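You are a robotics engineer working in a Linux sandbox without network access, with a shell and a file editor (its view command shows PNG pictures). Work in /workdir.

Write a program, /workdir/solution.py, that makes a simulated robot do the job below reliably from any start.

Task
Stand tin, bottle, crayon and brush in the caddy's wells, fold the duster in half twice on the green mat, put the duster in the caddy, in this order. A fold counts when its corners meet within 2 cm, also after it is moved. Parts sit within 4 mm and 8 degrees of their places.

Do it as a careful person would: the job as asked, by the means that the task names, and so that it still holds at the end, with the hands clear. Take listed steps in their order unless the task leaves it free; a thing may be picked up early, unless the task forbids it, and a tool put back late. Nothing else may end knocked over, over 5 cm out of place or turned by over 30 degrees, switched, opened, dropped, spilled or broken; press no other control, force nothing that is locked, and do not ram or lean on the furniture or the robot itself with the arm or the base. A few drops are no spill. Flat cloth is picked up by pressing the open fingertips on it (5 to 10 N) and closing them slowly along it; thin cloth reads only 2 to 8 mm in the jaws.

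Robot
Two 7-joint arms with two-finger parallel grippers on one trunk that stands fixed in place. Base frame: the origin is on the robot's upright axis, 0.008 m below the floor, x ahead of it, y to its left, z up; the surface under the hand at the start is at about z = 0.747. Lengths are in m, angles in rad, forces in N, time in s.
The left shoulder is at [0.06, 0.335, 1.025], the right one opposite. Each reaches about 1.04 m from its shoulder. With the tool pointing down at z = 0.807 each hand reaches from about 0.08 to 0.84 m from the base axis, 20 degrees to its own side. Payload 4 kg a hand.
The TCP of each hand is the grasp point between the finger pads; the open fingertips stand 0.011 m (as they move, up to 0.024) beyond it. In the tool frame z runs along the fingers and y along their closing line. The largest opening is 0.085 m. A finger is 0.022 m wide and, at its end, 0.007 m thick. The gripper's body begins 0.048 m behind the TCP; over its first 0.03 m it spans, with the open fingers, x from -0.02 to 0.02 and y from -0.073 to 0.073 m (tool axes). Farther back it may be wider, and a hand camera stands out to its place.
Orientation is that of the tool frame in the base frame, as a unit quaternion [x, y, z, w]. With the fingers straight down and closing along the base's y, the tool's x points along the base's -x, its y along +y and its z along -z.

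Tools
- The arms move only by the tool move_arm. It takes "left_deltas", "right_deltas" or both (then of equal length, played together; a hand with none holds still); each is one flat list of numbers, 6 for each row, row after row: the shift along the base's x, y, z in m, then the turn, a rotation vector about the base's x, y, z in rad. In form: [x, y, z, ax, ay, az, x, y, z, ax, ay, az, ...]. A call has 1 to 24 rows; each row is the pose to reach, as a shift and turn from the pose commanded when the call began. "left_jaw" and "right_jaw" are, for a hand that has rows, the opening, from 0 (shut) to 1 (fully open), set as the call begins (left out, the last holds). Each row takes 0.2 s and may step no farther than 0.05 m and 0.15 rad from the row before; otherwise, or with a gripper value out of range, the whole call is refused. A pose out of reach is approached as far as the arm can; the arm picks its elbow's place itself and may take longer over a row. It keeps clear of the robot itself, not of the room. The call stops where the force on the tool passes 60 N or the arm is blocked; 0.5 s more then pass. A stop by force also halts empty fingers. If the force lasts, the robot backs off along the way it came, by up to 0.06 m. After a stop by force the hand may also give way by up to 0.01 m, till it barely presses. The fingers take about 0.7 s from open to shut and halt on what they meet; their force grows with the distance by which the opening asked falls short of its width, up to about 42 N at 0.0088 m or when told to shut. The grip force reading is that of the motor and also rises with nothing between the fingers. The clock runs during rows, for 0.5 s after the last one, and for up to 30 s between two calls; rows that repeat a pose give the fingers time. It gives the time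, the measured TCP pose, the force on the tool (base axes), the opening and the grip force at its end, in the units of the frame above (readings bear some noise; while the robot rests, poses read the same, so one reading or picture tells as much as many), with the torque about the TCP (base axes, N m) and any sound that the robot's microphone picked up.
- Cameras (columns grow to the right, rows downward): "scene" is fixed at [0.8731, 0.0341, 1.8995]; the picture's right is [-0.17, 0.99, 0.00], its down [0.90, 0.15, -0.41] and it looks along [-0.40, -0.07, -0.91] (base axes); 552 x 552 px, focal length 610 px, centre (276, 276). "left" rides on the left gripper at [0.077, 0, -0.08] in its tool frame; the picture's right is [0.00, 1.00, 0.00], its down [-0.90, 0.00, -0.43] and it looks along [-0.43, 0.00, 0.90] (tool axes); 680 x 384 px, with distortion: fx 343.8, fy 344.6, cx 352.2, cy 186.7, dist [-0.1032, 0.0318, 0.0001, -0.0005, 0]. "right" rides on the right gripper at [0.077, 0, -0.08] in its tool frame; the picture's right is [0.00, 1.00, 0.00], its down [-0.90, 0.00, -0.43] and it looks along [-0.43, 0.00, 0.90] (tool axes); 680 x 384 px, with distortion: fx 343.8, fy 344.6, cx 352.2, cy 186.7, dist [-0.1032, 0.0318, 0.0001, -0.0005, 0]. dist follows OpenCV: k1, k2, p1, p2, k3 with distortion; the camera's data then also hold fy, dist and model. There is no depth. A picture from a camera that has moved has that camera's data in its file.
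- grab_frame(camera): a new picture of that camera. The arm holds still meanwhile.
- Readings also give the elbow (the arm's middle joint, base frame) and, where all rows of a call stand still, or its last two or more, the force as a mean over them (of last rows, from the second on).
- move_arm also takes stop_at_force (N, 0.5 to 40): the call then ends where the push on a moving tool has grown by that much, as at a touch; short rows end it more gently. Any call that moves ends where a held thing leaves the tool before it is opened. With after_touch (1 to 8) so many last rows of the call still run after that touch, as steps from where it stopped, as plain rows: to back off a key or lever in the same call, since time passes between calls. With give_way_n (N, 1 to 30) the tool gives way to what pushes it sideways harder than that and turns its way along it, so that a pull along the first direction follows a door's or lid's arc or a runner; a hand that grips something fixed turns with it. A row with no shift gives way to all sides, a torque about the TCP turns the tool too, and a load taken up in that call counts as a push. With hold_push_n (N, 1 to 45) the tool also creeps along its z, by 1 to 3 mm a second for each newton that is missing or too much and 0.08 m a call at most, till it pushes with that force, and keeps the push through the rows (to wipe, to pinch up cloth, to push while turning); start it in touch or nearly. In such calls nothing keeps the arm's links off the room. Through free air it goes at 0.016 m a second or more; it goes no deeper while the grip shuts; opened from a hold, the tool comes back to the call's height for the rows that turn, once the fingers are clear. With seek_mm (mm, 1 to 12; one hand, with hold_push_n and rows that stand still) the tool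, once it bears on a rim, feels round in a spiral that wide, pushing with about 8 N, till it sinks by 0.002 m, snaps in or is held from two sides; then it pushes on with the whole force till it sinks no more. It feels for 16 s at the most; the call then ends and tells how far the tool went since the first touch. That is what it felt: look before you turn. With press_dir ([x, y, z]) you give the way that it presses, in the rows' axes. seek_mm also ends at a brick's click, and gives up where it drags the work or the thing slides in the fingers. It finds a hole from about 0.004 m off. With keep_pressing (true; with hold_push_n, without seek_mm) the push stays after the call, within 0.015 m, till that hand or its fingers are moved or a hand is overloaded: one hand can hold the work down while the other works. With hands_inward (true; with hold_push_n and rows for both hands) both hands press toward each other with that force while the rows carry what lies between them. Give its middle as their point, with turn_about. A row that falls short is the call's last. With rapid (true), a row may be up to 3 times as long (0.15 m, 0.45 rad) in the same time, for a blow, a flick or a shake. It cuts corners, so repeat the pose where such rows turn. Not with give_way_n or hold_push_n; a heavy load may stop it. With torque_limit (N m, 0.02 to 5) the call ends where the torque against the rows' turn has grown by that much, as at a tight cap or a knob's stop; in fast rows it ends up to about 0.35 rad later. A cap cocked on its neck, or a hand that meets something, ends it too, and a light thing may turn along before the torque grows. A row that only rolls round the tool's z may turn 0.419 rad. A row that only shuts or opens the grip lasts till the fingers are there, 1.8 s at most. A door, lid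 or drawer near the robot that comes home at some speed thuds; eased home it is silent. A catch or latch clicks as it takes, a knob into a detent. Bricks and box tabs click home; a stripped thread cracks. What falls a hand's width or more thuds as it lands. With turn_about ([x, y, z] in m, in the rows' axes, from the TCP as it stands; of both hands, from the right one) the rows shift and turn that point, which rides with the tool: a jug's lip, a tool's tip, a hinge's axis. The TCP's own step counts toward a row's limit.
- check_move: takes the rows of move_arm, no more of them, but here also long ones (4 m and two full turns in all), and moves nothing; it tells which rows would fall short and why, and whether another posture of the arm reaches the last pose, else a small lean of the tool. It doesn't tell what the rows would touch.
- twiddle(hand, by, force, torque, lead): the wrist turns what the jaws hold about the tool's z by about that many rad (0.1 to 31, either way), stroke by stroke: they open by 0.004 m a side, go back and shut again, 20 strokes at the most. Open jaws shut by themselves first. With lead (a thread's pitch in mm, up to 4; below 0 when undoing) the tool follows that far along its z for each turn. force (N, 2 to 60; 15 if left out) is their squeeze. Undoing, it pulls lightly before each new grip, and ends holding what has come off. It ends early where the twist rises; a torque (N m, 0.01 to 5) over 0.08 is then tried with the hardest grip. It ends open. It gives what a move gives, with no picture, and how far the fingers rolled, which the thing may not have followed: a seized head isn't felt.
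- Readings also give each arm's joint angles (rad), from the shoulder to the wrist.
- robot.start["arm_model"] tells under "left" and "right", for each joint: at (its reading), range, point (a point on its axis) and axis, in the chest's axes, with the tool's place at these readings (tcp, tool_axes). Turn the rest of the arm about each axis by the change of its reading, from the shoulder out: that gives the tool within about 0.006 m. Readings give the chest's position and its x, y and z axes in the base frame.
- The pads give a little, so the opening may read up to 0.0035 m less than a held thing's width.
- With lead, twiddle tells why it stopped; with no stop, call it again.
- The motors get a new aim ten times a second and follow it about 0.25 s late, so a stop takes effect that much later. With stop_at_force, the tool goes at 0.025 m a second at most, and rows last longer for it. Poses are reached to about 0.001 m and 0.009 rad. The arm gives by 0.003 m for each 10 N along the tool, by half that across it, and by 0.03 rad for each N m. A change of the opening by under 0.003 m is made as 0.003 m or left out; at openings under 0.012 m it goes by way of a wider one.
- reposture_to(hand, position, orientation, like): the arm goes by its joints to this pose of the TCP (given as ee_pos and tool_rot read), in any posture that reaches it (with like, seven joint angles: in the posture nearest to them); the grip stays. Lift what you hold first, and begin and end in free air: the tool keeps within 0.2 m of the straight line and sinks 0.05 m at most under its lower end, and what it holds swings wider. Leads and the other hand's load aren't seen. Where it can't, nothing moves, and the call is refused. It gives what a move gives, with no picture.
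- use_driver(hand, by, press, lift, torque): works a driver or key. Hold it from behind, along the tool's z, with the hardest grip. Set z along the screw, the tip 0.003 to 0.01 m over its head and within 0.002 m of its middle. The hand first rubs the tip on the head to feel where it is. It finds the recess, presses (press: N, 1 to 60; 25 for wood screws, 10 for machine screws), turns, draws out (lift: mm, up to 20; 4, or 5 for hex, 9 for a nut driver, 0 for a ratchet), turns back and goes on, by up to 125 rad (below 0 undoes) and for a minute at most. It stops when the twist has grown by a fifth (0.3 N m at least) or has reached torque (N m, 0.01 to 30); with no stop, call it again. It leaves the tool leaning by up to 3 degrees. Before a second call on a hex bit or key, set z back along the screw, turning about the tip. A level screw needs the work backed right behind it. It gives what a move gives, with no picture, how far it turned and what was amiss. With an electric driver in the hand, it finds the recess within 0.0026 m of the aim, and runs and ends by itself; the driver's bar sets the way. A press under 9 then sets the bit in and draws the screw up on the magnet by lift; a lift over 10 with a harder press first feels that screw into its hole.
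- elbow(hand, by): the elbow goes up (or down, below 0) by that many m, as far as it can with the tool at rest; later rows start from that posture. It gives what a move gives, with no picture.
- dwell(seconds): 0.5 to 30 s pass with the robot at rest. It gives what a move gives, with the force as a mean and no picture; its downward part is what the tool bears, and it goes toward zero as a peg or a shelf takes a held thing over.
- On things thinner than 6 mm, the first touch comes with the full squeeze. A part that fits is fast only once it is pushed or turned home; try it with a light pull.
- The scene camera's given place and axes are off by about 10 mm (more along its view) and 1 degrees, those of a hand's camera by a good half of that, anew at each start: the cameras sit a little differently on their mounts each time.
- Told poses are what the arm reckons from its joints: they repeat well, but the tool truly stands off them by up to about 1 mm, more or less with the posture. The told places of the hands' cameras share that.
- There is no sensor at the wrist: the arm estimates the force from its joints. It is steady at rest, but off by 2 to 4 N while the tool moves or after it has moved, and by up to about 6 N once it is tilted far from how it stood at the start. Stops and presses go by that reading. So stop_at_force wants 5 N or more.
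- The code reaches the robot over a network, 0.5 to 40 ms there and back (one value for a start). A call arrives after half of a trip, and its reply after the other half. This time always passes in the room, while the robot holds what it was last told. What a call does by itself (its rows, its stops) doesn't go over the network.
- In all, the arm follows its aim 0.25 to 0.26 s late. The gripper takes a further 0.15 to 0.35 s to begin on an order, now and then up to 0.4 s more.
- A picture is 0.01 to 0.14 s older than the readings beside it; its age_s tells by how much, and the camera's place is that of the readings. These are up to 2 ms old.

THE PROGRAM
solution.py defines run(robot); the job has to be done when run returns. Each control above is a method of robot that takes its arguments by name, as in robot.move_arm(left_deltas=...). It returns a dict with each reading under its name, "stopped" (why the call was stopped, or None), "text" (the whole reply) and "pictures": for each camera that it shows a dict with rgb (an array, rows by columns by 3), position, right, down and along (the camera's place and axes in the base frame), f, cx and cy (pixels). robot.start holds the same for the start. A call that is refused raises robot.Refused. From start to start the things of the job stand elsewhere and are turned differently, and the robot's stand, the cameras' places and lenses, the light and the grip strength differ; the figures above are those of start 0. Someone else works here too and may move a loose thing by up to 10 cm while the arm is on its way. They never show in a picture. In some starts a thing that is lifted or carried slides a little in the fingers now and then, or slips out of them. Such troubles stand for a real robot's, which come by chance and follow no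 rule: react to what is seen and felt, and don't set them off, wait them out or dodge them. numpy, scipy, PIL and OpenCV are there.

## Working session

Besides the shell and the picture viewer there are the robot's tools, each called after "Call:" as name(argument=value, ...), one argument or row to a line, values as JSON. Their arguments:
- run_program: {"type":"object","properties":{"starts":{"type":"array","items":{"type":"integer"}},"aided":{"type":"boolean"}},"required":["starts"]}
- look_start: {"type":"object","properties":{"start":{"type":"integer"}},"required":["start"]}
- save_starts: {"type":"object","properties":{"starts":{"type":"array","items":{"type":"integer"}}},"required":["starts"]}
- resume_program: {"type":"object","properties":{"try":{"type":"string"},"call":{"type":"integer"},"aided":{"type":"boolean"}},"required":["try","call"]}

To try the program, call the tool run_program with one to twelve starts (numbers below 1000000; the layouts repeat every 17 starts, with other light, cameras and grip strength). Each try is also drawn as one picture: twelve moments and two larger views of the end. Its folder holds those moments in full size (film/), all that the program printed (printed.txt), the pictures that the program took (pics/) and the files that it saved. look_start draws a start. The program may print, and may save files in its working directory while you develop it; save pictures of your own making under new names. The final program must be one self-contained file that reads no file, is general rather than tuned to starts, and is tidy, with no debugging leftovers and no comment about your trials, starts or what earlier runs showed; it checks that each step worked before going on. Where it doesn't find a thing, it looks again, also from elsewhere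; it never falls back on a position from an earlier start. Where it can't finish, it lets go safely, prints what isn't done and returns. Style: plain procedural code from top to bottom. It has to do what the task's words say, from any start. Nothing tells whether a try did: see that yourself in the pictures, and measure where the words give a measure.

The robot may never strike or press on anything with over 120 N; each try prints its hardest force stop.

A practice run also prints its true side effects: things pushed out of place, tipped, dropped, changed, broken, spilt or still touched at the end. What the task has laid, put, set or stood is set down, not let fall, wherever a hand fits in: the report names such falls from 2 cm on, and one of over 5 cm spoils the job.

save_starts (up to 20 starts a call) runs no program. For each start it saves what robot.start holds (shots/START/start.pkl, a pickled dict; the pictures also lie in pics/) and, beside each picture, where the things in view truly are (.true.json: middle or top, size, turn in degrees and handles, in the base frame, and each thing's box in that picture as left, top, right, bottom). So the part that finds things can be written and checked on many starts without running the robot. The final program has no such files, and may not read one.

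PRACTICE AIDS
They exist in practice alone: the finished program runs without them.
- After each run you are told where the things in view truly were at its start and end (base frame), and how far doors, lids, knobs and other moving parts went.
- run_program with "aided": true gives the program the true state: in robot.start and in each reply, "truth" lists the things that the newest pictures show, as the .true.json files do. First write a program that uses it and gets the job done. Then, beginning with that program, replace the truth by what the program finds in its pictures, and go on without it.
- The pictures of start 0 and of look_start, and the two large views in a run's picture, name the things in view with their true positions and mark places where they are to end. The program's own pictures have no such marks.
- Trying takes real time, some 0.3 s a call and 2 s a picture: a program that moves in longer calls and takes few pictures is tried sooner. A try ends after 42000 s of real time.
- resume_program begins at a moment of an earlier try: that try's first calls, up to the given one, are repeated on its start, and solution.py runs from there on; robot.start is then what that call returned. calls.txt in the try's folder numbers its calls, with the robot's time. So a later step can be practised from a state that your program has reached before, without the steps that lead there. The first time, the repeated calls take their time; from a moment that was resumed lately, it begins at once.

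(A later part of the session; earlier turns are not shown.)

```bash
cd /workdir/dev; cat e_sight.py g_spread.py x_dbg.py; cat mk.sh r.sh sub.py rp.py
```

```text
# ---------------------------------------------------------------- seeing the duster

def choose_workplace():
    """The frame of the square on which the duster is spread: on the mat, clear of the caddy and before the robot."""
    rim = local(S["mat"], placed(S["caddy"], outline(*CADDY_HALF, 0, 0, 0.01)[0]))
    ahead = max(-MAT_HALF[0] + 0.045 + SIDE / 2, local(S["mat"], [0.52, 0.05, 0])[0])
    aside = np.clip(local(S["mat"], [0.5, 0.02, 0])[1], rim[:, 1].max() + 0.06 + SIDE / 2, MAT_HALF[1] - 0.04 - SIDE / 2)
    S["work"] = np.r_[placed(S["mat"], [ahead, aside, 0])[:2], S["mat"][2]]


def duster_outline(views, centre, half):
    """The duster's outline as points 2 mm apart, anticlockwise, and for each whether the mat shows beside it."""
    grid = level_grid(centre, half, 0.001, 0.001)
    cloth, seen = True, False
    for view in views:
        pixels = project(view, grid)
        shows = sample(unhidden(view), pixels) > 0.99
        cloth, seen = cloth & ((sample(colours(view)["cloth"], pixels) > 0.6) | ~shows), seen | shows
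    seen &= (np.abs(local(S["mat"], grid)[..., :2]) < MAT_HALF - 0.004).all(-1)
    patch = largest_patch(cv2.morphologyEx((cloth & seen).astype(np.uint8), cv2.MORPH_OPEN, np.ones((3, 3))))
    if patch.sum() < 800:
        return np.zeros((0, 3)), np.zeros(0, bool)
    column, row = max(cv2.findContours(patch.astype(np.uint8), cv2.RETR_EXTERNAL, cv2.CHAIN_APPROX_NONE)[0], key=len)[:, 0].T
    line = ndimage.gaussian_filter1d(grid[row, column], 1.5, axis=0, mode="wrap")
    run = np.cumsum(np.linalg.norm(line - np.roll(line, 1, 0), axis=1))
    picks = np.searchsorted(run, np.arange(0, run[-1], 0.002))
    return line[picks], cv2.erode(seen.astype(np.uint8), np.ones((5, 5)), borderValue=0)[row, column][picks] > 0


def fit_line(points):
    """A point on the line through these points, its direction along them and how far they stray from it."""
    middle = points.mean(0)
    along = np.linalg.svd(points - middle, full_matrices=False)[2][0]
    along = along * np.sign(along @ (points[-1] - points[0]))
    return middle, along, np.cross(points - middle, along)[:, 2].std()


def find_corners(views, line, clear):
    """The pointed places of an outline, each with its tip, its two sides and how much it looks like a flat corner (0 to 1)."""
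    if len(line) < 50:
        return []
    back, ahead = unit(np.roll(line, 12, 0) - line), unit(np.roll(line, -12, 0) - line)
    angles = np.arctan2(np.cross(ahead, back)[:, 2], (ahead * back).sum(1)) % (2 * np.pi)
    corners = []
    for i in np.flatnonzero((angles < 2.45) & (angles == ndimage.minimum_filter1d(angles, 21, mode="wrap")) & clear):
        arms = [np.take(line, i + way * np.arange(3, min(160, len(line) // 2)), axis=0, mode="wrap") for way in (1, -1)]
        (first, along, stray), (second, other, other_stray) = [fit_line(arm[:17]) for arm in arms]
        angle = np.arctan2(np.cross(along, other)[2], along @ other)
        tip = first + along * np.cross(second - first, other)[2] / max(np.sin(angle), 0.1)
        blunt = np.linalg.norm(tip - line[i])
        tip = tip if blunt < 0.008 else line[i]
        lengths = [next((0.002 * n for n in range(10, len(arm), 3) if fit_line(arm[:n])[2] > 0.0007 + 0.000012 * n), 0.002 * len(arm)) for arm in arms]
        wedge = tip + np.array([a * along + b * other for a in np.arange(0.005, 0.055, 0.0025) for b in np.arange(0.005, 0.06 - a, 0.0025)])
        shades = [sample(cv2.GaussianBlur(contrast_image(view), (0, 0), 1.0), project(view, wedge)) for view in views
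                  if sample(unhidden(view), project(view, wedge)).min() > 0.99]
        uneven = np.mean([np.linalg.norm(shade.std(0)) for shade in shades]) if shades else 3.0
        height = max(end_height(views, tip, -unit(3 * a + b)) for a, b in ((along, other), (other, along)))
        doubt = np.sum(np.square([(angle - np.pi / 2) / 0.15, max(stray, other_stray) / 0.0012, blunt / 0.008, uneven / 4, height / 0.007]))
        corners.append(dict(tip=tip, index=i, sides=(along, other), lengths=lengths, angle=angle, inward=unit(along + other), rating=1 / (1 + doubt),
                            pointed=1.05 < angle < 1.85 and blunt < 0.006))
        corners[-1]["info"] = (np.degrees(angle), 1000 * max(stray, other_stray), 1000 * blunt, uneven, 1000 * height)  # DBG
    return corners


def straight_edges(sight):
    """The long straight stretches of the outline, as (first end, second end) anticlockwise."""
    line = sight["line"]
    for first in range(0, len(line), 3):
        for count in range(min(164, len(line) // 2), 84, -4):
            picks = (first + np.arange(count)) % len(line)
            middle, along, _ = fit_line(line[picks])
            if np.abs(np.cross(line[picks] - middle, along)[:, 2]).max() < 0.006 and sight["clear"][picks].all():
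                yield tuple(middle + along * ((line[end] - middle) @ along) for end in picks[[0, -1]])
                break


def end_height(views, end, out):
    """How high the duster stands where it ends along `out`, from how differently the two cameras see that end."""
    grid = level_grid(end, 0.04, 0.0005, 0.001)
    reaches, slopes = [], []
    for view in views:
        camera = camera_pose(view)[0]
        patch = largest_patch(sample(colours(view)["cloth"], project(view, grid)) > 0.6)
        reaches.append((grid[patch] @ out).max(initial=end @ out))
        slopes.append((end - camera) @ out / (camera[2] - S["table"]))
    return (reaches[0] - reaches[-1]) * (slopes[0] - slopes[-1]) / max((slopes[0] - slopes[-1]) ** 2, 0.1)


def read_duster(views, centre, half):
    line, clear = duster_outline(views, centre, half)
    area = np.cross(line, np.roll(line, -1, 0))[:, 2].sum() / 2
    sight = dict(views=views, line=line, clear=clear, area=area, corners=find_corners(views, line, clear))
    sketch(sight, centre, half)  # DBG
    return sight


def see_duster(centre):
    """Look down on the duster from both sides, with both hands empty."""
    for _ in range(3):
        poses = {}
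        for hand in HANDS:
            yaw = S["work"][2] - SENSE[hand] * np.pi / 2
            place = at_height(centre, 0.35) + 0.14 * heading(yaw)
            poses[hand] = (place, reaching(hand, place, tool_axes(yaw)))
        travel_both(poses, JAW)
        sight = read_duster([look(hand) for hand in HANDS], centre, 0.36)
        if sight["area"] > 0.008 and np.linalg.norm((sight["line"].mean(0) - centre)[:2]) < 0.13:
            S["heap"] = np.zeros((0, 3))
            return sight
        if sight["area"] <= 0.008:
            note_duster(survey("left"))
        centre = (sight["line"] if sight["area"] > 0.008 else np.vstack([S["heap"], centre])).mean(0)
    raise RuntimeError("the duster was not found")


# ---------------------------------------------------------------- spreading the duster

def see_closely(hand, spot):
    """The duster's outline round a spot, from above it."""
    yaw = S["work"][2] - SENSE[hand] * np.pi / 2
    travel(hand, *touch_pose(hand, spot - 0.02 * heading(yaw), 0.16), JAW)
    return read_duster([look(hand)], spot, 0.14)


def corner_toward(sight, out):
    """The corner at which the outline reaches farthest along `out`, or None where it ends blunt."""
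    farthest = (sight["line"] @ out).max(initial=-1)
    pointed = [corner for corner in sight["corners"] if corner["pointed"] and corner["tip"] @ out > farthest - 0.008 and corner["inward"] @ out < -0.85]
    return max(pointed, key=lambda corner: corner["rating"], default=None)


def blunt_end(sight, out):
    """The middle of the fold at which the outline ends along `out`, and the depth of the flap that such a fold hides."""
    line = sight["line"]
    end = line[line @ out > (line @ out).max() - 0.01]
    return end.mean(0), max(np.ptp(end @ np.cross(UP, out)) / 2 - 0.005, 0.005)


def untuck(hand, near, depth, out):
    """Roll out a corner that is tucked under, by drawing the cloth back over it and out again."""
    depth = np.clip(depth, 0.015, 0.06)
    behind, way = near - (depth + 0.022) * out, (2 * depth + 0.035) * out
    print('   untuck', hand, near.round(3), round(depth, 3))  # DBG
    travel(hand, *touch_pose(hand, behind, 0.11), 0.0)
    drag({hand: (behind, behind - way)})
    drag({hand: (near - 0.018 * out - way, near - 0.016 * out)})


def uncurl(hand, near, depth, out):
    """Stroke a corner that stands up down, and stiffen it with a pinch along its middle."""
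    tip = near + depth * out
    axes = pinch_axes(hand, tip - 0.032 * out, bearing(out))
    print('   uncurl', hand, near.round(3), round(depth, 3))  # DBG
    if axes is not None and travel(hand, *reaching_pose(hand, near - 0.045 * out, 0.11, axes), 0.0):
        move(speed=0.15, **{hand: [tip_pose(near - 0.045 * out, 0.012, axes)]})
        move(speed=0.05, **{hand: [tip_pose(spot, height, axes) for spot, height in (
            (near - 0.02 * out, 0.007), (tip - 0.012 * out, 0.004), (tip - 0.012 * out, 0.03))]})
        pinch({hand: (tip - 0.032 * out, axes)})
        unpinch([hand])


def hang_by_corner(corner):
    """Lift the duster by a corner and lay it across the workplace, so that the opposite corner trails. Gives that corner, or None."""
    work = S["work"]
    direction, end, length = heading(work[2] + 0.8), placed(work, [0.18, 0.16, 0]), np.sqrt(2) * SIDE - 0.04
    park("right")
    close = [each for each in see_closely("left", corner["tip"])["corners"] if np.linalg.norm(each["tip"] - corner["tip"]) < 0.035]
    if not close:
        return None
    corner = min(close, key=lambda each: np.linalg.norm(each["tip"] - corner["tip"]))
    ridge = bearing(-corner["inward"])
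    spin = wrap(bearing(direction) - ridge)
    if not take_cloth({"left": (corner["tip"] + 0.032 * corner["inward"], ridge)}, spin, PINCH if corner["rating"] > 0.2 else 0.052):
        return None
    spin = np.clip(wrist_yaw("left") + spin, -2.8, 1.5) - wrist_yaw("left")
    if not lay_out(["left"], spin, end, direction, length):
        return None
    peek()  # DBG
    near = end - length * direction
    for attempt in range(3):
        sight = see_closely("right", near)
        opposite = corner_toward(sight, -direction)
        if opposite or attempt == 2 or sight["area"] < 0.003:
            print('   kite', opposite and mm([np.linalg.norm(opposite["tip"] - end), opposite["rating"], *opposite["lengths"]]))  # DBG
            return opposite if opposite and np.linalg.norm(opposite["tip"] - end) > length - 0.035 - 0.035 * (opposite["rating"] > 0.3) else None
        near, depth = blunt_end(sight, -direction)
        untuck("right", near, depth, -direction)


def stretch(opposite):
    """With one corner in the left hand, take the hem by the opposite corner and lay the duster down between them."""
    work = S["work"]
    side = int(opposite["lengths"][0] < min(0.09, opposite["lengths"][1]))
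    hem = opposite["sides"][side]
    across = unit(opposite["inward"] - (opposite["inward"] @ hem) * hem)
    spot = opposite["tip"] + np.clip(opposite["lengths"][side] - 0.01, 0.05, 0.08) * hem + 0.022 * across
    spin = wrap(work[2] + np.pi / 2 - bearing(fingertips("left") - spot))
    if take_cloth({"right": (spot, bearing(hem))}, spin):
        lay_out(HANDS, spin, placed(work, [0.14, 0, 0]), heading(work[2]), 0.74 * SIDE, slack=0.014)


def likely_hems(sight, used):
    """Pairs of spots to take the duster by, just inside its straight edges: first those that most look like a whole hem.

    The edge that faces `used` is the one it was last held by."""
    hems = []
    for first, second in straight_edges(sight):
        along = unit(second - first)
        out = np.cross(along, UP)
        ratings = np.array([max((corner["rating"] for corner in sight["corners"] if np.linalg.norm(corner["tip"] - end) < 0.015), default=0.0)
                            for end in (first, second)])
        insets = np.where(ratings > 0.15, 0.022, 0.045)
        hems.append((np.linalg.norm(second - first) + 0.15 * np.sqrt(ratings).sum() - 0.15 * (out @ used > 0.9),
                     (first + insets[0] * along - 0.028 * out, second - insets[1] * along - 0.028 * out)))
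    hems.sort(key=lambda hem: -hem[0])
    print('   hem', [(round(float(m), 2), np.round(e, 2)[:, :2].tolist()) for m, e in hems[:1]])  # DBG
    return [spots for likeness, spots in hems if likeness > 0.28]


def hem_grips(spots):
    """The ridges by which both hands take a hem at these spots, the spin that lays it across the robot and the way it then faces; or None."""
    along = unit(spots[1] - spots[0])
    ridges = {hand: (spot, bearing(along)) for hand, spot in zip(hands_for(*spots), spots)}
    spin = wrap(S["work"][2] + np.pi / 2 - bearing(ridges["left"][0] - ridges["right"][0]))
    if all(pinch_axes(hand, *ridge, spin) is not None for hand, ridge in ridges.items()):
        return ridges, spin, turn(spin * UP) @ np.cross(along, UP)
    return None


def lay_anew(sight, used, by_hem):
    """Hang the duster up and lay it out again: by a hem if one shows, else by two opposite corners. Gives the way the held edge faces."""
    work = S["work"]
    plan = next(filter(None, map(hem_grips, likely_hems(sight, used))), None) if by_hem else None
    if plan:
        ridges, spin, used = plan
        if take_cloth(ridges, spin):
            lay_out(HANDS, spin, at_height(work, 0) + (SIDE / 2 - 0.04) * used, used, SIDE - 0.05)
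    else:
        opposite, used = hang_by_corner(max(sight["corners"], key=lambda corner: corner["rating"])), heading(work[2])
        if opposite:
            stretch(opposite)
    put_down()
    return used


def put_down():
    """Lay what the hands still hold of the duster on the workplace, and let go."""
    holding = [hand for hand in HANDS if holds_cloth(hand)]
    height = max((fingertips(hand)[2] - S["table"] for hand in holding), default=0.0)
    if height > 0.035:
        if len(holding) == 1:
            park(other_hand(holding[0]))
        spots = {hand: local(S["work"], fingertips(hand)) for hand in holding}
        middle = np.mean(list(spots.values()), 0)
        way = 1.0 if middle[0] < 0 else -1.0
        move(speed=0.12, **{hand: [reaching_pose(hand, placed(S["work"], spots[hand] - middle + [way * ahead, 0, 0]), level,
                                                 tool_axes(bearing(tool_pose(hand)[1][:, 0])))
                                   for ahead, level in ((-0.45 * height, height), (0.45 * height, 0.012))] for hand in holding})
    if holding:
        unpinch(holding)


def diagonals(sight):
    """The four directions in which the corners of a nearly open duster should point, anticlockwise."""
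    angle = np.radians(cv2.minAreaRect((1000 * sight["line"][:, :2]).astype(np.float32))[2])
    return [heading(angle + np.pi / 4 + quarter * np.pi / 2) for quarter in range(4)]


def pull_flat(tips, outs, first):
    """Draw two opposite corners to where those of a flat square would lie."""
    ways = {}
    for hand, k in zip(hands_for(tips[first], tips[first + 2]), (first, first + 2)):
        ways[hand] = (tips[k] - 0.021 * outs[k], tips.mean(0) + (SIDE / np.sqrt(2) - 0.019) * outs[k])
    travel_both({hand: touch_pose(hand, ways[hand][0], 0.12) for hand in HANDS}, 0.0)
    drag(ways)


def spread_duster(centre):
    """Get the duster to lie open and flat on the mat. Gives its four corners, anticlockwise."""
    used, largest, idle, repairs, pulls = np.zeros(3), 0.0, 0, 0, 0
    for round_ in range(S.get('rounds', 22)):
        sight = see_duster(centre)
        centre, outs, share = sight["line"].mean(0), diagonals(sight), sight["area"] / SIDE ** 2
        corners = [corner_toward(sight, out) for out in outs]
        ends = [blunt_end(sight, out) for out in outs]
        tips = np.array([corner["tip"] if corner else sight["line"][np.argmax(sight["line"] @ out)] for corner, out in zip(corners, outs)])
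        heights = [end_height(sight["views"], tip, out) for tip, out in zip(tips, outs)]
        sides = np.linalg.norm(tips - np.roll(tips, 1, 0), axis=1)
        spans = np.linalg.norm(tips[:2] - tips[2:], axis=1)
        lenience = 0.0004 * max(round_ - 8, 0)
        curls = [k for k in range(4) if heights[k] > (0.008 if pulls else 0.012) + lenience]
        tucks = [k for k in range(4) if not corners[k] and ends[k][1] > 0.012 and k not in curls]
        nearly = share > 0.8 and max(depth for _, depth in ends) < 0.06 and sight["clear"].all()
        print('ROUND', round_, S["now"]["time"], 'area %.2f' % share, ''.join(str(int(bool(c))) for c in corners), 'h', mm(heights), 'depth', mm([e[1] for e in ends]), mm(sides), mm(spans))  # DBG
        if nearly and not curls + tucks and share > 0.96 - 4 * lenience and sides.min() > SIDE - 0.007 - lenience and np.ptp(spans) < 0.01 + lenience:
            return tips
        if nearly and curls + tucks and repairs < 2:
            for k in curls + tucks:
                hand = min(hands_for(tips[k], centre), key=lambda each: k in curls and pinch_axes(each, tips[k] - 0.02 * outs[k], bearing(outs[k])) is None)
                park(other_hand(hand))
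                (uncurl if k in curls else untuck)(hand, *ends[k], outs[k])
            repairs += 1
        elif nearly and not tucks and pulls < 2:
            for first in np.argsort(spans):
                pull_flat(tips, outs, first)
            pulls += 1
        else:
            idle, largest = (0, share) if share > min(largest + 0.03, 0.8) or idle > 1 else (idle + 1, largest)
            used = lay_anew(sight, used, by_hem=idle < 2)
            centre, repairs, pulls = at_height(S["work"], 0), 0, 0
    raise RuntimeError("the duster would not lie flat")


import pickle, time, sys
PICS = []
NAMES = {'tin': 'wax tin', 'bottle': 'oil bottle', 'crayon': 'filler crayon', 'brush': 'buffing brush'}
np.set_printoptions(suppress=True, linewidth=200)
def keep(view, reply):
    f = sys._getframe(2); tags = []
    while f is not None and len(tags) < 3: tags.append(f.f_code.co_name); f = f.f_back
    PICS.append(dict(view, truth=reply.get('truth'), tag='<'.join(tags), t=S['now']['time'], S={k: (dict(v) if isinstance(v, dict) else v) for k, v in S.items() if k not in ('robot', 'now', 'truth')}))
    for t in reply.get('truth') or []:
        S.setdefault('truth', {})[t['name'] + ('' if 'centre' in t else ' top')] = t
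def tr(name, key=None):
    t = S.get('truth', {}).get(NAMES.get(name, name))
    if t is None: return np.nan if key else ''
    return np.array(t[key]) if key else ' '.join(str(t[k]) for k in ('centre', 'yaw', 'tilt', 'own_corners', 'lies_open') if k in t)
def save():
    pickle.dump(PICS, open('pics.pkl', 'wb'))
def say(tag, h):
    n = S['now']
    extra = [l for l in n['text'].split('\n') if not l.startswith(('left_', 'right_', 'time', 'chest', 'left joints', 'right joints'))]
    print(tag, n['time'], h, n[h + '_ee_pos'], 'F', n[h + '_ft_force'], 'w', n[h + '_gripper_width'], 'gf', n[h + '_gripper_force'], 'q', np.round(n[h + '_joint angles'], 1).tolist(), [e[:150] for e in extra] or '')
_print = print
LOG = open('log.txt', 'w')
def print(*a):
    _print('%3d' % len(PICS), *a, file=LOG, flush=True)

MOVES = open('moves.txt', 'w')
def trace(paths):
    n = S['now']
    for h in paths: _print(len(PICS), n['time'], h, n[h + '_ee_pos'], np.round(n[h + '_joint angles'], 1).tolist(), n[h + '_ft_force'], n[h + '_gripper_width'], file=MOVES, flush=True)

def ortho(views, centre, half, n=360):
    g = level_grid(centre, half, 2 * half / n, 0.001)[:n, :n][::-1, ::-1]
    num = den = 0
    for k, v in enumerate(views):
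        px = project(v, g); w = (sample(unhidden(v), px) + 1e-3) * sample(np.ones(v['rgb'].shape[:2]), px) * (1 if k == 0 else 1e-2)
        num = num + sample(v['rgb'], px) * w[..., None]; den = den + w[..., None]
    a = np.ascontiguousarray((num / np.maximum(den, 1e-9)).astype(np.uint8))
    return a, lambda p: (int((centre[1] + half - p[1]) / (2 * half) * n - .5), int((centre[0] + half - p[0]) / (2 * half) * n - .5))
def sketch(s, centre, half):
    if half > .3 and len(s['line']): centre = (s['line'].max(0) + s['line'].min(0)) / 2; half = max(.13, np.ptp(s['line'], axis=0).max() / 2 + .03)
    a, px = ortho(s['views'], centre, half)
    for p in s['line'][::2]: cv2.circle(a, px(p), 0, (0, 255, 255))
    for c in s['corners']: cv2.circle(a, px(c['tip']), 3, (255, 0, 0)); cv2.putText(a, '%d' % (100 * c['rating']), px(c['tip']), 0, .45, (255, 255, 255))
    oc = tr('duster', 'own_corners')
    if np.ndim(oc):
        for p in oc: cv2.drawMarker(a, px(p), (0, 0, 255), cv2.MARKER_CROSS, 7)
        for c in s['corners']:
            if c['rating'] > .08: print('      corner', c['tip'][:2].round(3), 'r %.2f' % c['rating'], np.round(c['info'], 1), np.round(c['lengths'], 2), 'd %.0f' % (1000 * np.linalg.norm(oc - c['tip'], axis=1).min()))
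    print('  duster area %.4f' % s['area'], tr('duster'))
    cv2.putText(a, str(len(PICS)), (3, 14), 0, .5, (255, 255, 255))
    cv2.imwrite('d%03d.png' % len(PICS), a[..., ::-1])
def peek():
    a = look('scene')['rgb']; a = cv2.resize(a[60:500, 80:520], (360, 360), interpolation=cv2.INTER_AREA)
    print('  peek', [opening(h) for h in HANDS], tr('duster'))
    cv2.putText(a, str(len(PICS)), (3, 14), 0, .5, (255, 255, 255)); cv2.imwrite('d%03d.png' % len(PICS), a[..., ::-1])
def resume(robot):
    import glob
    d = min((pickle.load(open(f, 'rb')) for f in glob.glob('/workdir/dev/rp/*.pkl')), key=lambda d: abs(d['t'] - robot.start['time']) / 100 + np.linalg.norm(d['p'] - robot.start['left_ee_pos']))
    S.clear(); S.update(d['S']); S.update(robot=robot, now=robot.start); S.setdefault('grip', {})
def snap(hand, p, half=0.06):
    v = look(hand); c = project(v, p); r = int(half * v['f'] / np.linalg.norm(p - v['position']))
    a = cv2.getRectSubPix(v['rgb'], (2 * r, 2 * r), (float(c[0]), float(c[1]))); a = cv2.resize(a, (360, 360), interpolation=cv2.INTER_CUBIC)
    cv2.putText(a, str(len(PICS)), (3, 14), 0, .5, (255, 255, 255)); cv2.imwrite('d%03d.png' % len(PICS), a[..., ::-1])
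def gaps():
    c = tr('duster', 'own_corners')
    if not np.ndim(c): return ''
    return 'gaps %s z %s' % ([int(1000 * np.linalg.norm(c[i] - c[j])) for i, j in ((0, 1), (2, 3), (1, 2), (3, 0), (0, 2), (1, 3))], (1000 * (c[:, 2] - S['table'])).round())
def mm(a): return np.round(1000 * np.array(a)).astype(int)
def peek():
    v = look('scene'); p = tr('duster', 'centre'); c = project(v, p); r = int(0.22 * v['f'] / np.linalg.norm(p - v['position']))
    a = cv2.getRectSubPix(v['rgb'], (2 * r, 2 * r), (float(c[0]), float(c[1]))); a = cv2.resize(a, (360, 360), interpolation=cv2.INTER_CUBIC)
    print('  peek', [opening(h) for h in HANDS], gaps())
    cv2.putText(a, str(len(PICS)), (3, 14), 0, .5, (255, 255, 255)); cv2.imwrite('d%03d.png' % len(PICS), a[..., ::-1])
#!/bin/bash
cd /workdir; cat dev/[a-h]_*.py dev/x_dbg.py ${1:-dev/z_run.py} > solution.py; python3 -m py_compile solution.py; python3 dev/chk.py; date
#!/bin/bash
# r.sh n scale ncols : logs and all pictures of the last n runs
cd /workdir; for r in $(ls runs | tail -${1:-1}); do echo $r; dev/l.sh $r "duster area|  corner "; done; ALL=1 dev/w.sh ${2:-0.75} ${3:-4} $(ls runs | tail -${1:-1})
def sub(f,a,b):
    f='/workdir/dev/'+f;s=open(f).read(); assert s.count(a)==1,(f,a[:60],s.count(a)); open(f,'w').write(s.replace(a,b))
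def redef(f,name,b):
    import re
    f='/workdir/dev/'+f;s=open(f).read();m=re.search(r'^def %s\(.*?(?=\n\n\n|\n*\Z)'%name,s,re.S|re.M);assert m,name
    t=s[:m.start()]+b.strip('\n')+s[m.end():] if b else s[:m.start()]+s[m.end():].lstrip('\n')
    open(f,'w').write(t)
import sys,pickle
for a in sys.argv[1:]:
    R,n=a.split(':'); n=int(n)
    P=pickle.load(open('/workdir/runs/%s/pics.pkl'%R,'rb'))[n-1]
    l=[l for l in open('/workdir/runs/%s/calls.txt'%R) if 'grab_frame' in l]
    N=len(pickle.load(open('/workdir/runs/%s/pics.pkl'%R,'rb')))
    pickle.dump(dict(S=P['S'],t=P['t'],p=P['hands']['left'][0]),open('/workdir/dev/rp/%s_%d.pkl'%(R,n),'wb'))
    print(R,n,P['t'],l[n-1+len(l)-N].strip()[:50])
```

```bash
cd /workdir/dev; cat b_vision.py c_things.py
```

```text
# ---------------------------------------------------------------- pictures

def look(camera):
    """A new picture, with the pose of the hand that took it."""
    reply = S["robot"].grab_frame(camera=camera)
    view = dict(reply["pictures"][camera], camera=camera)
    view["hands"] = {hand: tool_pose(hand) + (opening(hand),) for hand in HANDS}
    keep(view, reply)  # DBG
    return view


def camera_pose(view):
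    """The camera's place and axes (as rows), corrected for how it sits on its mount."""
    mount = S["mount"][view["camera"]]
    axes = np.array([view["right"], view["down"], view["along"]])
    return view["position"] + mount[:3] @ axes, turn(mount[3:]).T @ axes


def lens(view):
    matrix = np.array([[view["f"], 0, view["cx"] - 0.5], [0, view.get("fy", view["f"]), view["cy"] - 0.5], [0, 0, 1]])
    return matrix, np.array(view.get("dist", np.zeros(5)), float)


def project(view, points):
    place, axes = camera_pose(view)
    matrix, (k1, k2, p1, p2, k3) = lens(view)
    local = (np.asarray(points) - place) @ axes.T
    depth = np.maximum(local[..., 2], 0.005)
    x, y = np.clip(local[..., 0] / depth, -3, 3), np.clip(local[..., 1] / depth, -3, 3)
    r = x * x + y * y
    bulge = 1 + r * (k1 + r * (k2 + r * k3))
    return np.stack([matrix[0, 2] + matrix[0, 0] * (x * bulge + 2 * p1 * x * y + p2 * (r + 2 * x * x)),
                     matrix[1, 2] + matrix[1, 1] * (y * bulge + 2 * p2 * x * y + p1 * (r + 2 * y * y))], -1)


def sample(image, pixels):
    """The image's values at these pixels, zero outside it."""
    grid = np.asarray(pixels, np.float32)
    flat = grid.reshape(-1, 2)
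    padded = np.pad(flat, ((0, -len(flat) % 1024), (0, 0))).reshape(-1, 1024, 2)
    values = cv2.remap(np.asarray(image, np.float32), padded, None, cv2.INTER_LINEAR)
    return values.reshape((-1,) + image.shape[2:])[:len(flat)].reshape(grid.shape[:-1] + image.shape[2:])


def finger_parts(width):
    """The gripper as convex pieces, in tool axes."""
    tip, inner = tip_reach(width), width / 2
    levels = [(0.011, inner, inner + 0.008, tip), (0.011, inner, inner + 0.016, tip - 0.016), (0.012, inner, inner + 0.018, tip - 0.036)]
    links = [(0.015, inner, inner + 0.034, tip - 0.036), (0.02, inner, inner + 0.036, tip - 0.045), (0.02, 0.0, 0.073, -0.07), (0.02, 0.0, 0.073, -0.08)]
    return [np.array([[sx * x, side * y, z] for x, y0, y1, z in part for sx in (-1, 1) for y in (y0, y1)])
            for side in (-1, 1) for part in (levels, links)]


def unhidden(view):
    """1 where no gripper stands in the way in this picture."""
    if "unhidden" not in view:
        hidden = np.zeros(view["rgb"].shape[:2], np.uint8)
        for hand, (place, axes, width) in view["hands"].items():
            parts = finger_parts(width)
            if hand != view["camera"]:
                parts += [np.array([[x, y, z] for x in (-0.045, 0.095) for y in (-0.05, 0.05) for z in (-0.07, -0.36)])]
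            for part in parts:
                points = place + part @ axes.T
                if hand == view["camera"] or ((points - view["position"]) @ view["along"]).min() > 0.02:
                    cv2.fillConvexPoly(hidden, cv2.convexHull(project(view, points).astype(np.int32)), 1)
        view["unhidden"] = 1.0 - cv2.dilate(hidden, np.ones((9, 9))).astype(np.float32)
    return view["unhidden"]


def colours(view):
    """Masks of the colours that the mat and the things of the job have."""
    if "colours" not in view:
        rgb = cv2.GaussianBlur(view["rgb"].astype(np.float32) / 255, (0, 0), 0.7)
        hue, sat, value = cv2.split(cv2.cvtColor(rgb, cv2.COLOR_RGB2HSV))
        hue = np.where(hue > 330, hue - 360, hue)
        green = (hue > 80) & (hue < 168) & (sat > 0.1)
        level = np.median(value[green]) if green.sum() > 2000 else 0.5
        view["colours"] = {
            "green": green & (value > 0.3 * level),
            "yellow": (hue > 41) & (hue < 72) & ((sat > 0.45) | (sat > 0.15) & (value > 1.3 * level)),
            "cloth": (hue > 38) & (hue < 70) & (sat > 0.15),
            "tan": np.where(value < 0.97, (hue > 29) & (hue < 46), (hue > 35) & (hue < 58)) & (sat > 0.28) & (value > 0.9 * level),
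            "caddy": (hue > 10) & (hue < 33) & (sat > 0.25),
            "brown": (hue > 2) & (hue < 36) & (sat > 0.3) & (value < 1.2 * level),
            "orange": (hue > 5) & (hue < 28) & (sat > 0.35) & (value > 0.85 * level),
            "white": (sat < 0.22) & (value > 1.15 * level) & ~(green & (value < 1.5 * level)) | (sat < 0.1) & (value > 0.9 * level),
            "grey": (sat < 0.35) & ~green,
            "black": (value < 0.9 * level) & (sat < 0.42) & ~green | (value < 0.35 * level)}
        view["colours"]["metal"] = view["colours"]["white"] | view["colours"]["grey"] & (value > 0.8 * level)
    return view["colours"]


def level_grid(centre, half, step, height):
    """A square of points at this height over the mat; rows run along x, columns along y."""
    offsets = np.arange(-half, half, step)
    x, y = np.meshgrid(centre[0] + offsets, centre[1] + offsets, indexing="ij")
    return np.stack([x, y, np.full_like(x, S["table"] + height)], -1)


def colour_map(views, colour, grid):
    """For each grid point, the share of the views that show it in this colour, and whether any shows it."""
    hits, seen = 0.0, 0.0
    for view in views:
        pixels = project(view, grid)
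        hits = hits + sample(colours(view)[colour] * unhidden(view), pixels)
        seen = seen + sample(unhidden(view), pixels)
    return hits / np.maximum(seen, 0.5), seen > 0.5


def largest_patch(mask):
    labels, count = ndimage.label(mask)
    return labels == 1 + np.argmax(np.bincount(labels.ravel())[1:]) if count else np.zeros(mask.shape, bool)


def local(frame, points):
    """Base points in a level frame (x, y, yaw) that lies on the mat."""
    return (np.asarray(points) - at_height(frame, 0)) @ turn([0, 0, frame[2]])


def placed(frame, points):
    """Points of a level frame (x, y, yaw) in the base frame."""
    return at_height(frame, 0) + np.asarray(points, float) @ turn([0, 0, frame[2]]).T


def find_edges(image, pixels, normals, reach, falling=False):
    """The clearest colour step within `reach` pixels along each normal, and its size."""
    offsets = np.arange(-reach - 1.5, reach + 1.51, 0.5)
    across = normals[:, None] * offsets[:, None]
    along = normals[:, None, ::-1] * [1, -1]
    profile = sum(sample(image, pixels[:, None] + across + k * along) for k in (-1, 0, 1)) / 3
    steps = profile[:, :-4] - profile[:, 4:]
    steps = steps if falling else np.linalg.norm(steps, axis=-1)
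    offsets = offsets[2:-2]
    peaks = (steps[:, 1:-1] >= steps[:, :-2]) & (steps[:, 1:-1] >= steps[:, 2:])
    liking = np.sqrt(np.maximum(steps[:, 1:-1], 0)) * peaks * np.exp(-0.5 * (offsets[1:-1] / reach) ** 2)
    best, each = 1 + liking.argmax(1), np.arange(len(pixels))
    before, size, after = steps[each, best - 1], steps[each, best], steps[each, best + 1]
    fine = np.clip(0.25 * (after - before) / np.maximum(2 * size - before - after, 1e-3), -0.25, 0.25)
    return pixels + normals * (offsets[best] + fine)[:, None], size * (liking.max(1) > 0)


def picture_normals(view, points, tangents):
    """Where the points fall in the picture, and the direction to the right of their tangents there."""
    pixels = project(view, points)
    return pixels, unit(project(view, points + 0.0005 * tangents) - pixels)[:, ::-1] * [-1, 1]


# ---------------------------------------------------------------- mat, caddy and cameras

def outline(half_x, half_y, radius, z, spacing):
    """Points and tangents anticlockwise round a rectangle whose corners are rounded with this radius."""
    points, tangents = [], []
    for quarter, (sx, sy) in enumerate([(1, 1), (-1, 1), (-1, -1), (1, -1)]):
        corner = np.array([sx * half_x, sy * half_y, z])
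        count = int(np.ceil(radius * np.pi / 2 / spacing))
        for angle in (quarter + (np.arange(count) + 0.5) / max(count, 1)) * np.pi / 2:
            points.append(corner + radius * heading(angle))
            tangents.append(heading(angle + np.pi / 2))
        length = 2 * (half_y if quarter % 2 else half_x)
        count = int(length / spacing)
        for part in (np.arange(count) + 0.5) / max(count, 1):
            tangents.append(heading((quarter + 2) * np.pi / 2))
            points.append(corner + radius * heading((quarter + 1) * np.pi / 2) + part * length * tangents[-1])
    return np.array(points), np.array(tangents)


def caddy_edges():
    """The edges of the caddy's top face, each with the face on the left of its tangent."""
    points, tangents = outline(*CADDY_HALF, 0, CADDY_TOP, 0.008)
    holes = [(TRAY, outline(TRAY_HALF, TRAY_HALF, 0, CADDY_TOP, 0.008))]
    holes += [([thing["well"], WELL_ROW, 0], outline(*thing["rim"], CADDY_TOP, 0.003)) for thing in THINGS.values()]
    return (np.vstack([points] + [rim[0] + centre for centre, rim in holes]),
            np.vstack([tangents] + [-rim[1] for _, rim in holes]))


def match_caddy(view, frame, search):
    """The caddy's edges in this picture, sought up to `search` pixels from where the frame puts them."""
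    points, tangents = caddy_edges()
    pixels, normals = picture_normals(view, placed(frame, points), tangents @ turn([0, 0, frame[2]]).T)
    red = view["rgb"][..., 0].astype(np.float32)
    soft = cv2.GaussianBlur(red, (0, 0), 1.2)
    slopes = np.dstack(np.gradient(soft)[::-1]) * unhidden(view)[..., None]
    arms = pixels - np.median(pixels, 0)
    steps = np.arange(-search, search + 1, 2.0)
    shifts = np.stack(np.meshgrid(steps, steps), -1).reshape(-1, 1, 2)
    warps = [(0, 0)] if search < 15 else [(grow, twist) for grow in (-0.06, -0.03, 0, 0.03, 0.06) for twist in (-0.015, 0.015)]
    best = -1.0
    for grow, twist in warps:
        warped = pixels + grow * arms + twist * arms[:, ::-1] * [-1, 1]
        scores = np.clip(-(sample(slopes, warped[::2] + shifts) * normals[::2]).sum(-1), 0, 6).sum(1)
        if scores.max() > best:
            best, guess = scores.max(), warped + shifts[scores.argmax()]
    x, y = np.clip(arms / 200, -3, 3).T
    one, zero = np.ones_like(x), np.zeros_like(x)
    flow = np.array([[one, zero, x, y, zero, zero, x * x, x * y], [zero, one, zero, zero, x, y, x * y, y * y]]).transpose(2, 0, 1)
    lever = (normals[:, :, None] * flow).sum(1)
    for reach in (5, 3, 2, 2):
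        seen = (sample(unhidden(view), guess + 4 * normals) > 0.99) & (sample(unhidden(view), guess - 4 * normals) > 0.99)
        found, size = find_edges(red, guess, normals, reach, falling=True)
        errors = ((found - guess) * normals).sum(1)
        weights = seen * (size > 7) / (1 + (3 * errors / reach) ** 2)
        guess = guess + flow @ np.linalg.solve(lever.T @ (weights[:, None] * lever) + 0.1 * np.eye(8), lever.T @ (weights * errors))
    good = seen & (size > 7) & (np.abs(errors) < 1.0)
    return dict(view=view, points=points[good], pixels=found[good], normals=normals[good], share=good.sum() / max(seen.sum(), 60))


def edge_errors(matches, frame):
    return np.concatenate([((project(m["view"], placed(frame, m["points"])) - m["pixels"]) * m["normals"]).sum(1) for m in matches])


def fit_caddy(view, frame, search):
    """The caddy's frame from its edges in this picture, and the share of them that was found."""
    match = match_caddy(view, frame, search)
    if len(match["points"]) > 20:
        frame = least_squares(lambda f: edge_errors([match], f), frame, loss="soft_l1", x_scale=0.005).x
    return frame, match["share"]


def calibrate(views, frame, felt=None):
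    """Work out the cameras' mounts, the mat's height (unless it was felt) and the caddy's frame from these pictures of the caddy."""
    cameras = sorted({view["camera"] for view in views})

    def misfit(values, matches):
        S["table"] = felt or values[3]
        S["mount"].update(zip(cameras, values[4:].reshape(-1, 6)))
        return np.r_[edge_errors(matches, values), values[4:] / np.tile(np.repeat([0.005, 0.009], 3), len(cameras)) * 2]

    values = np.concatenate([frame, [S["table"]]] + [S["mount"][camera] for camera in cameras])
    for search in (36, 16, 4):
        matches = [match for match in (match_caddy(view, values, search) for view in views) if match["share"] > 0.6]
        if len(matches) < 3:
            return None
        values = least_squares(misfit, values, args=(matches,), loss="soft_l1", f_scale=2.0, x_scale=0.005).x
        spread = np.median(np.abs(misfit(values, matches)))
    return values[:3] if spread < 0.6 and len(matches) >= len(views) - 1 else None


def rough_caddy(views):
    """The caddy's frame, but for a half turn, as that of a patch of its colour and size with green round it."""
    grid = level_grid(S["mat"], 0.6, 0.004, 0.02)
    on_mat = (np.abs(local(S["mat"], grid)[..., :2]) < MAT_HALF + 0.01).all(-1)
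    wood = (colour_map(views, "caddy", grid)[0] * on_mat - colour_map(views, "green", grid)[0]).astype(np.float32)
    best = (0.0, None)
    for yaw in np.radians(np.arange(0, 180, 2)):
        out = (np.abs(local([0, 0, yaw], level_grid([0, 0], 0.22, 0.004, 0))[..., :2]) - CADDY_HALF).max(-1)
        pattern = (out < 0) * (0.3 + (out > -0.02)) - (out > 0.004) * (out < 0.024)
        scores = cv2.filter2D(wood, -1, (pattern / np.abs(pattern).sum()).astype(np.float32), borderType=cv2.BORDER_CONSTANT)
        if scores.max() > max(best[0], 0.3):
            best = (scores.max(), np.r_[grid.reshape(-1, 3)[scores.argmax(), :2], yaw])
    return best[1]


def find_caddy(view):
    """The caddy's frame from a picture that shows it whole, or None."""
    rough = rough_caddy([view])
    if rough is None:
        return None
    frame, share = max((fit_caddy(view, rough + [0, 0, half_turn], 20) for half_turn in (0, np.pi)), key=lambda fit: fit[1])
    return frame if share > 0.5 else None


def find_mat(views):
    """The mat's frame, from its near and its left edge: x points away from the robot."""
    grid = level_grid([0.6, 0.0], 0.9, 0.004, 0.0)
    share, seen = colour_map(views, "green", grid)
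    patch = ndimage.binary_fill_holes(largest_patch(ndimage.binary_opening(share > 0.4, np.ones((4, 4)))))
    if patch.sum() < 10000:
        return None
    border = grid[patch & ndimage.binary_dilation(seen & ~patch)]

    def straightness(yaw):
        return sum((np.histogram(line, np.arange(-1.3, 1.3, 0.008))[0] ** 2.0).sum() for line in local([0, 0, yaw], border).T[:2])

    yaw = max(np.radians(np.arange(-44.75, 45, 0.5)), key=straightness)
    spread = local([0, 0, yaw], grid[patch])
    middle = placed([0, 0, yaw], [np.percentile(spread[:, 0], 0.2) + MAT_HALF[0], np.percentile(spread[:, 1], 99.8) - MAT_HALF[1], 0])
    return np.array([middle[0], middle[1], yaw])


# ---------------------------------------------------------------- finding the four things

def facing(thing, eye, points):
    """Which of these points on the thing it doesn't itself hide from the eye (all in its own axes)."""
    heights, radii, _ = zip(*thing["profile"])
    path = points[:, None] + unit(eye - points)[:, None] * np.arange(0.0015, 0.06, 0.002)[:, None]
    out = np.linalg.norm(np.maximum(np.abs(path[..., :2]) - thing["core"], 0), axis=-1)
    inside = (out < np.interp(path[..., 2], heights, radii) - 0.0002) & (path[..., 2] > 0.0002) & (path[..., 2] < heights[-1] - 0.0002)
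    return ~inside.any(1) & (points[:, 2] >= thing.get("sunk", 0.0))


def shape(thing):
    """The thing's rings, one for each profile row, and points spread over its coloured bands."""
    if "rings" not in thing:
        rows = thing["profile"]
        thing["rings"] = [outline(*thing["core"], radius, height, 0.003) for height, radius, _ in rows]
        thing["paint"] = {}
        for (z0, r0, colour), (z1, r1, _) in zip(rows, rows[1:]):
            for part in (0.3, 0.7):
                thing["paint"].setdefault(colour, []).extend(outline(*thing["core"], r0 + part * (r1 - r0), z0 + part * (z1 - z0), 0.006)[0])
        for part in (0.35, 0.75):
            for end in (0, -1):
                thing["paint"].setdefault(rows[end][2], []).extend(thing["rings"][end][0][::2] * [part, part, 1])
        thing["paint"] = {colour: np.array(points) for colour, points in thing["paint"].items()}
    return thing["rings"], thing["paint"]


def body(thing, pose):
    """Points all over the thing in this pose (foot, axes)."""
    return pose[0] + np.vstack([ring[::3] for ring, _ in shape(thing)[0]]) @ pose[1].T


def middle_of(thing, pose):
    return pose[0] + pose[1][:, 2] * thing["profile"][-1][0] / 2


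def thing_edges(thing, eye, up):
    """Points and tangents of the edges that show from the eye, all in the thing's own axes; low bare metal mirrors the mat."""
    rows, rings = thing["profile"], shape(thing)[0]
    points, tangents = [], []
    for i, (ring, along) in enumerate(rings):
        outside = np.cross(along, UP)
        sides = [-UP if j < 0 else UP if j == len(rows) - 1 else
                 outside * (rows[j + 1][0] - rows[j][0]) - UP * (rows[j + 1][1] - rows[j][1]) for j in (i - 1, i)]
        below, above = [((eye - ring) * side).sum(1) > 0 for side in sides]
        shows = (below | above) if i in (0, len(rows) - 1) or rows[i][2] != rows[i - 1][2] else (below != above)
        points += list(ring[shows])
        tangents += list(along[shows])
    for (z0, r0, _), (z1, r1, _) in zip(rows, rows[1:]):
        cosine = (r0 + (r1 - r0) / (z1 - z0) * (eye[2] - z0)) / np.hypot(*eye[:2])
        if abs(cosine) < 0.9 and not any(thing["core"]):
            for angle in bearing(eye) + np.arccos(cosine) * np.array([-1, 1]):
                low, high = r0 * heading(angle) + z0 * UP, r1 * heading(angle) + z1 * UP
                for part in np.arange(0.0015, z1 - z0, 0.003) / (z1 - z0):
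                    points.append(low + part * (high - low))
                    tangents.append(unit(high - low))
    points, tangents = np.array(points), np.array(tangents)
    keep = facing(thing, eye, points)
    if rows[-1][2] == "metal":
        keep &= (points[:, 2] >= rows[1][0]) & (points[:, 2] <= rows[2][0]) | (points @ up > up[2] * rows[-1][0] / 2 + 0.008)
    return points[keep], tangents[keep]


def contrast_image(view):
    if "lab" not in view:
        view["lab"] = cv2.cvtColor(view["rgb"].astype(np.float32) / 255, cv2.COLOR_RGB2Lab)
    return view["lab"]


def likeness(view, thing, feet, axes):
    """How much the picture looks like the thing with its foot at each of these nearby places, and how much of it is in view."""
    middle = feet.mean(0)
    eye = (camera_pose(view)[0] - middle) @ axes
    centre = axes[:, 2] * thing["profile"][-1][0] / 2
    shifts = (project(view, feet + centre) - project(view, middle + centre))[:, None]
    points, tangents = thing_edges(thing, eye, axes[2])
    pixels, normals = picture_normals(view, middle + points[::2] @ axes.T, tangents[::2] @ axes.T)
    across = normals * max(2.0, 0.002 * view["f"] / np.linalg.norm(eye))
    seen = sample(unhidden(view), pixels + shifts)
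    steps = np.linalg.norm(sample(contrast_image(view), pixels + shifts + across) - sample(contrast_image(view), pixels + shifts - across), axis=-1)
    score = ((np.minimum(steps / 22, 1) * seen).sum(1) / np.maximum(seen.sum(1), 5)) ** 2
    rim = project(view, middle + points @ axes.T)
    for colour, points in shape(thing)[1].items():
        pixels = project(view, middle + points @ axes.T)
        mirrors_mat = (colour == "metal") & (points @ axes[2] < (points @ axes[2]).max() - 0.0015)
        pixels = pixels[facing(thing, eye, points) & ~mirrors_mat & (np.linalg.norm(pixels[:, None] - rim, axis=-1).min(1) > 1.6)]
        if len(pixels) > 2:
            pixels = pixels + shifts
            hits = sample(colours(view)[colour] * unhidden(view), pixels).sum(1)
            score = score * (0.1 + 0.9 * (hits + 1) / (sample(unhidden(view), pixels).sum(1) + 2)) ** 0.6
    return score, seen.mean(1)


def fit_thing(view, thing, pose, loose, frame=np.eye(3), reaches=(7, 4, 2.5, 2.5)):
    """Fit a pose (foot, axes) to the thing's edges; `loose` is how far it may shift along and turn about the frame's axes.

    Gives the pose and the share of the edges in view that were found."""
    centre = middle_of(thing, pose)

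    def moved(values):
        spin = turn(frame @ (values * loose)[3:])
        return centre + frame @ (values * loose)[:3] + spin @ (pose[0] - centre), spin @ pose[1]

    def misfit(values):
        foot, axes = moved(values)
        return np.r_[((project(view, foot + points[good] @ axes.T) - found[good]) * normals[good]).sum(1), np.tile(values, 4) * 0.3]

    values = np.zeros(6)
    for reach in reaches:
        foot, axes = moved(values)
        points, tangents = thing_edges(thing, (camera_pose(view)[0] - foot) @ axes, axes[2])
        pixels, normals = picture_normals(view, foot + points @ axes.T, tangents @ axes.T)
        found, size = find_edges(contrast_image(view), pixels, normals, reach)
        seen = sample(unhidden(view), pixels) > 0.99
        good = seen & (size > 4)
        if good.sum() < 10:
            return pose, 0.0
        values = least_squares(misfit, values, loss="cauchy", f_scale=reach / 4, max_nfev=15).x
    return moved(values), (np.abs(misfit(values)[:good.sum()]) < 1.5).sum() / max(seen.sum(), len(points) / 3)


def attitudes(thing, fallen):
    """The ways in which the thing can stand, or else rest after a fall, with the height of its foot's middle."""
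    upright = [turn([0, 0, yaw]) for yaw in (np.arange(10) * np.pi / 10 if any(thing["core"]) else [0])]
    lying = [turn([0, 0, yaw]) @ turn([np.pi / 2, 0, 0]) for yaw in np.arange(20) * np.pi / 10]
    choices = lying + [axes @ turn([np.pi, 0, 0]) for axes in upright if thing["profile"][-1][0] < 0.04] if fallen else upright
    return [(axes, -body(thing, (np.zeros(3), axes))[:, 2].min()) for axes in choices]


def ground(points):
    """The height over the mat of what a thing would rest on at these places."""
    inner = local(S["caddy"], points)
    on_caddy = (np.abs(inner[..., :2]) < CADDY_HALF).all(-1)
    return np.where((np.abs((inner - TRAY)[..., :2]) < TRAY_HALF).all(-1), TRAY_FLOOR, on_caddy * CADDY_TOP)


def search_thing(views, thing, centres, fallen=False):
    """The likeliest poses of the thing within 4 cm of these places, best first, as (score, pose)."""
    found = []
    for centre in centres:
        showing = [view for view in views if sample(unhidden(view), project(view, level_grid(centre, 0.041, 0.04, 0.02))).max() > 0]
        for axes, height in attitudes(thing, fallen) if showing else []:
            middles = level_grid(centre, 0.041, 0.0035, height).reshape(-1, 3)
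            feet = middles + ground(middles)[:, None] * UP - middle_of(thing, (0, axes)) * [1, 1, 0]
            scores, seen = np.array([likeness(view, thing, feet, axes) for view in showing]).transpose(1, 0, 2)
            score = (scores * seen ** 3).sum(0) / np.maximum((seen ** 3).sum(0), 0.7)
            score *= (np.abs(local(S["mat"], feet)[:, :2]) < MAT_HALF + 0.005).all(1)
            found.append((score.max(), (feet[score.argmax()], axes)))
    return sorted(found, key=lambda each: -each[0])


def mat_places():
    """Places that cover the part of the mat which the arms reach."""
    return placed(S["mat"], [[x, y, 0] for x in np.arange(-0.30, 0.2, 0.08) for y in np.arange(-0.4, 0.41, 0.08)])


def rate_thing(view, thing, pose):
    """The pose fitted where the thing rests, and how well it then agrees with the picture (0 to 1)."""
    fits = []
    for tilt, weight in ((0.0, 1.0), (0.04, 0.75)):
        fitted, share = fit_thing(view, thing, pose, np.array([0.01, 0.01, 0, tilt, tilt, 0.3]))
        fits.append((weight * share ** 3 * likeness(view, thing, fitted[0][None], fitted[1])[0][0] ** 0.5, fitted))
        if not 0.06 < fits[0][0] < 0.5:
            break
    return max(fits, key=lambda fit: fit[0] * (fit[1][1][:, 2] @ pose[1][:, 2] > np.cos(0.15)))


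def spot_thing(view, thing, near):
    """The pose of the thing where it stands or lies near this place in a close picture, or None."""
    fits = [(0.2, None)]
    for fallen in (False, True):
        if max(fit[0] for fit in fits) < 0.6:
            fits += [rate_thing(view, thing, pose) for _, pose in search_thing([view], thing, [near], fallen)[:4]]
    print('   spot', np.round([f[0] for f in fits[1:]], 2), (max(fits, key=lambda fit: fit[0])[1] or [np.zeros(1)])[0].round(3))  # DBG
    return max(fits, key=lambda fit: fit[0])[1]


def likely_places(views, thing, fallen):
    """Where on the mat the thing seems to be in these pictures, likeliest first."""
    rated = [max((rate_thing(view, thing, pose) for view in views), key=lambda fit: fit[0]) + (score,)
             for score, pose in search_thing(views, thing, mat_places(), fallen)[:10] if score > 0.05]
    poses = []
    for _, pose, _ in sorted(rated, key=lambda each: -each[0] * each[2] ** 0.5):
        if all(np.linalg.norm(middle_of(thing, pose) - middle_of(thing, other)) > 0.03 for other in poses):
            poses.append(pose)
    return poses[:3]
```

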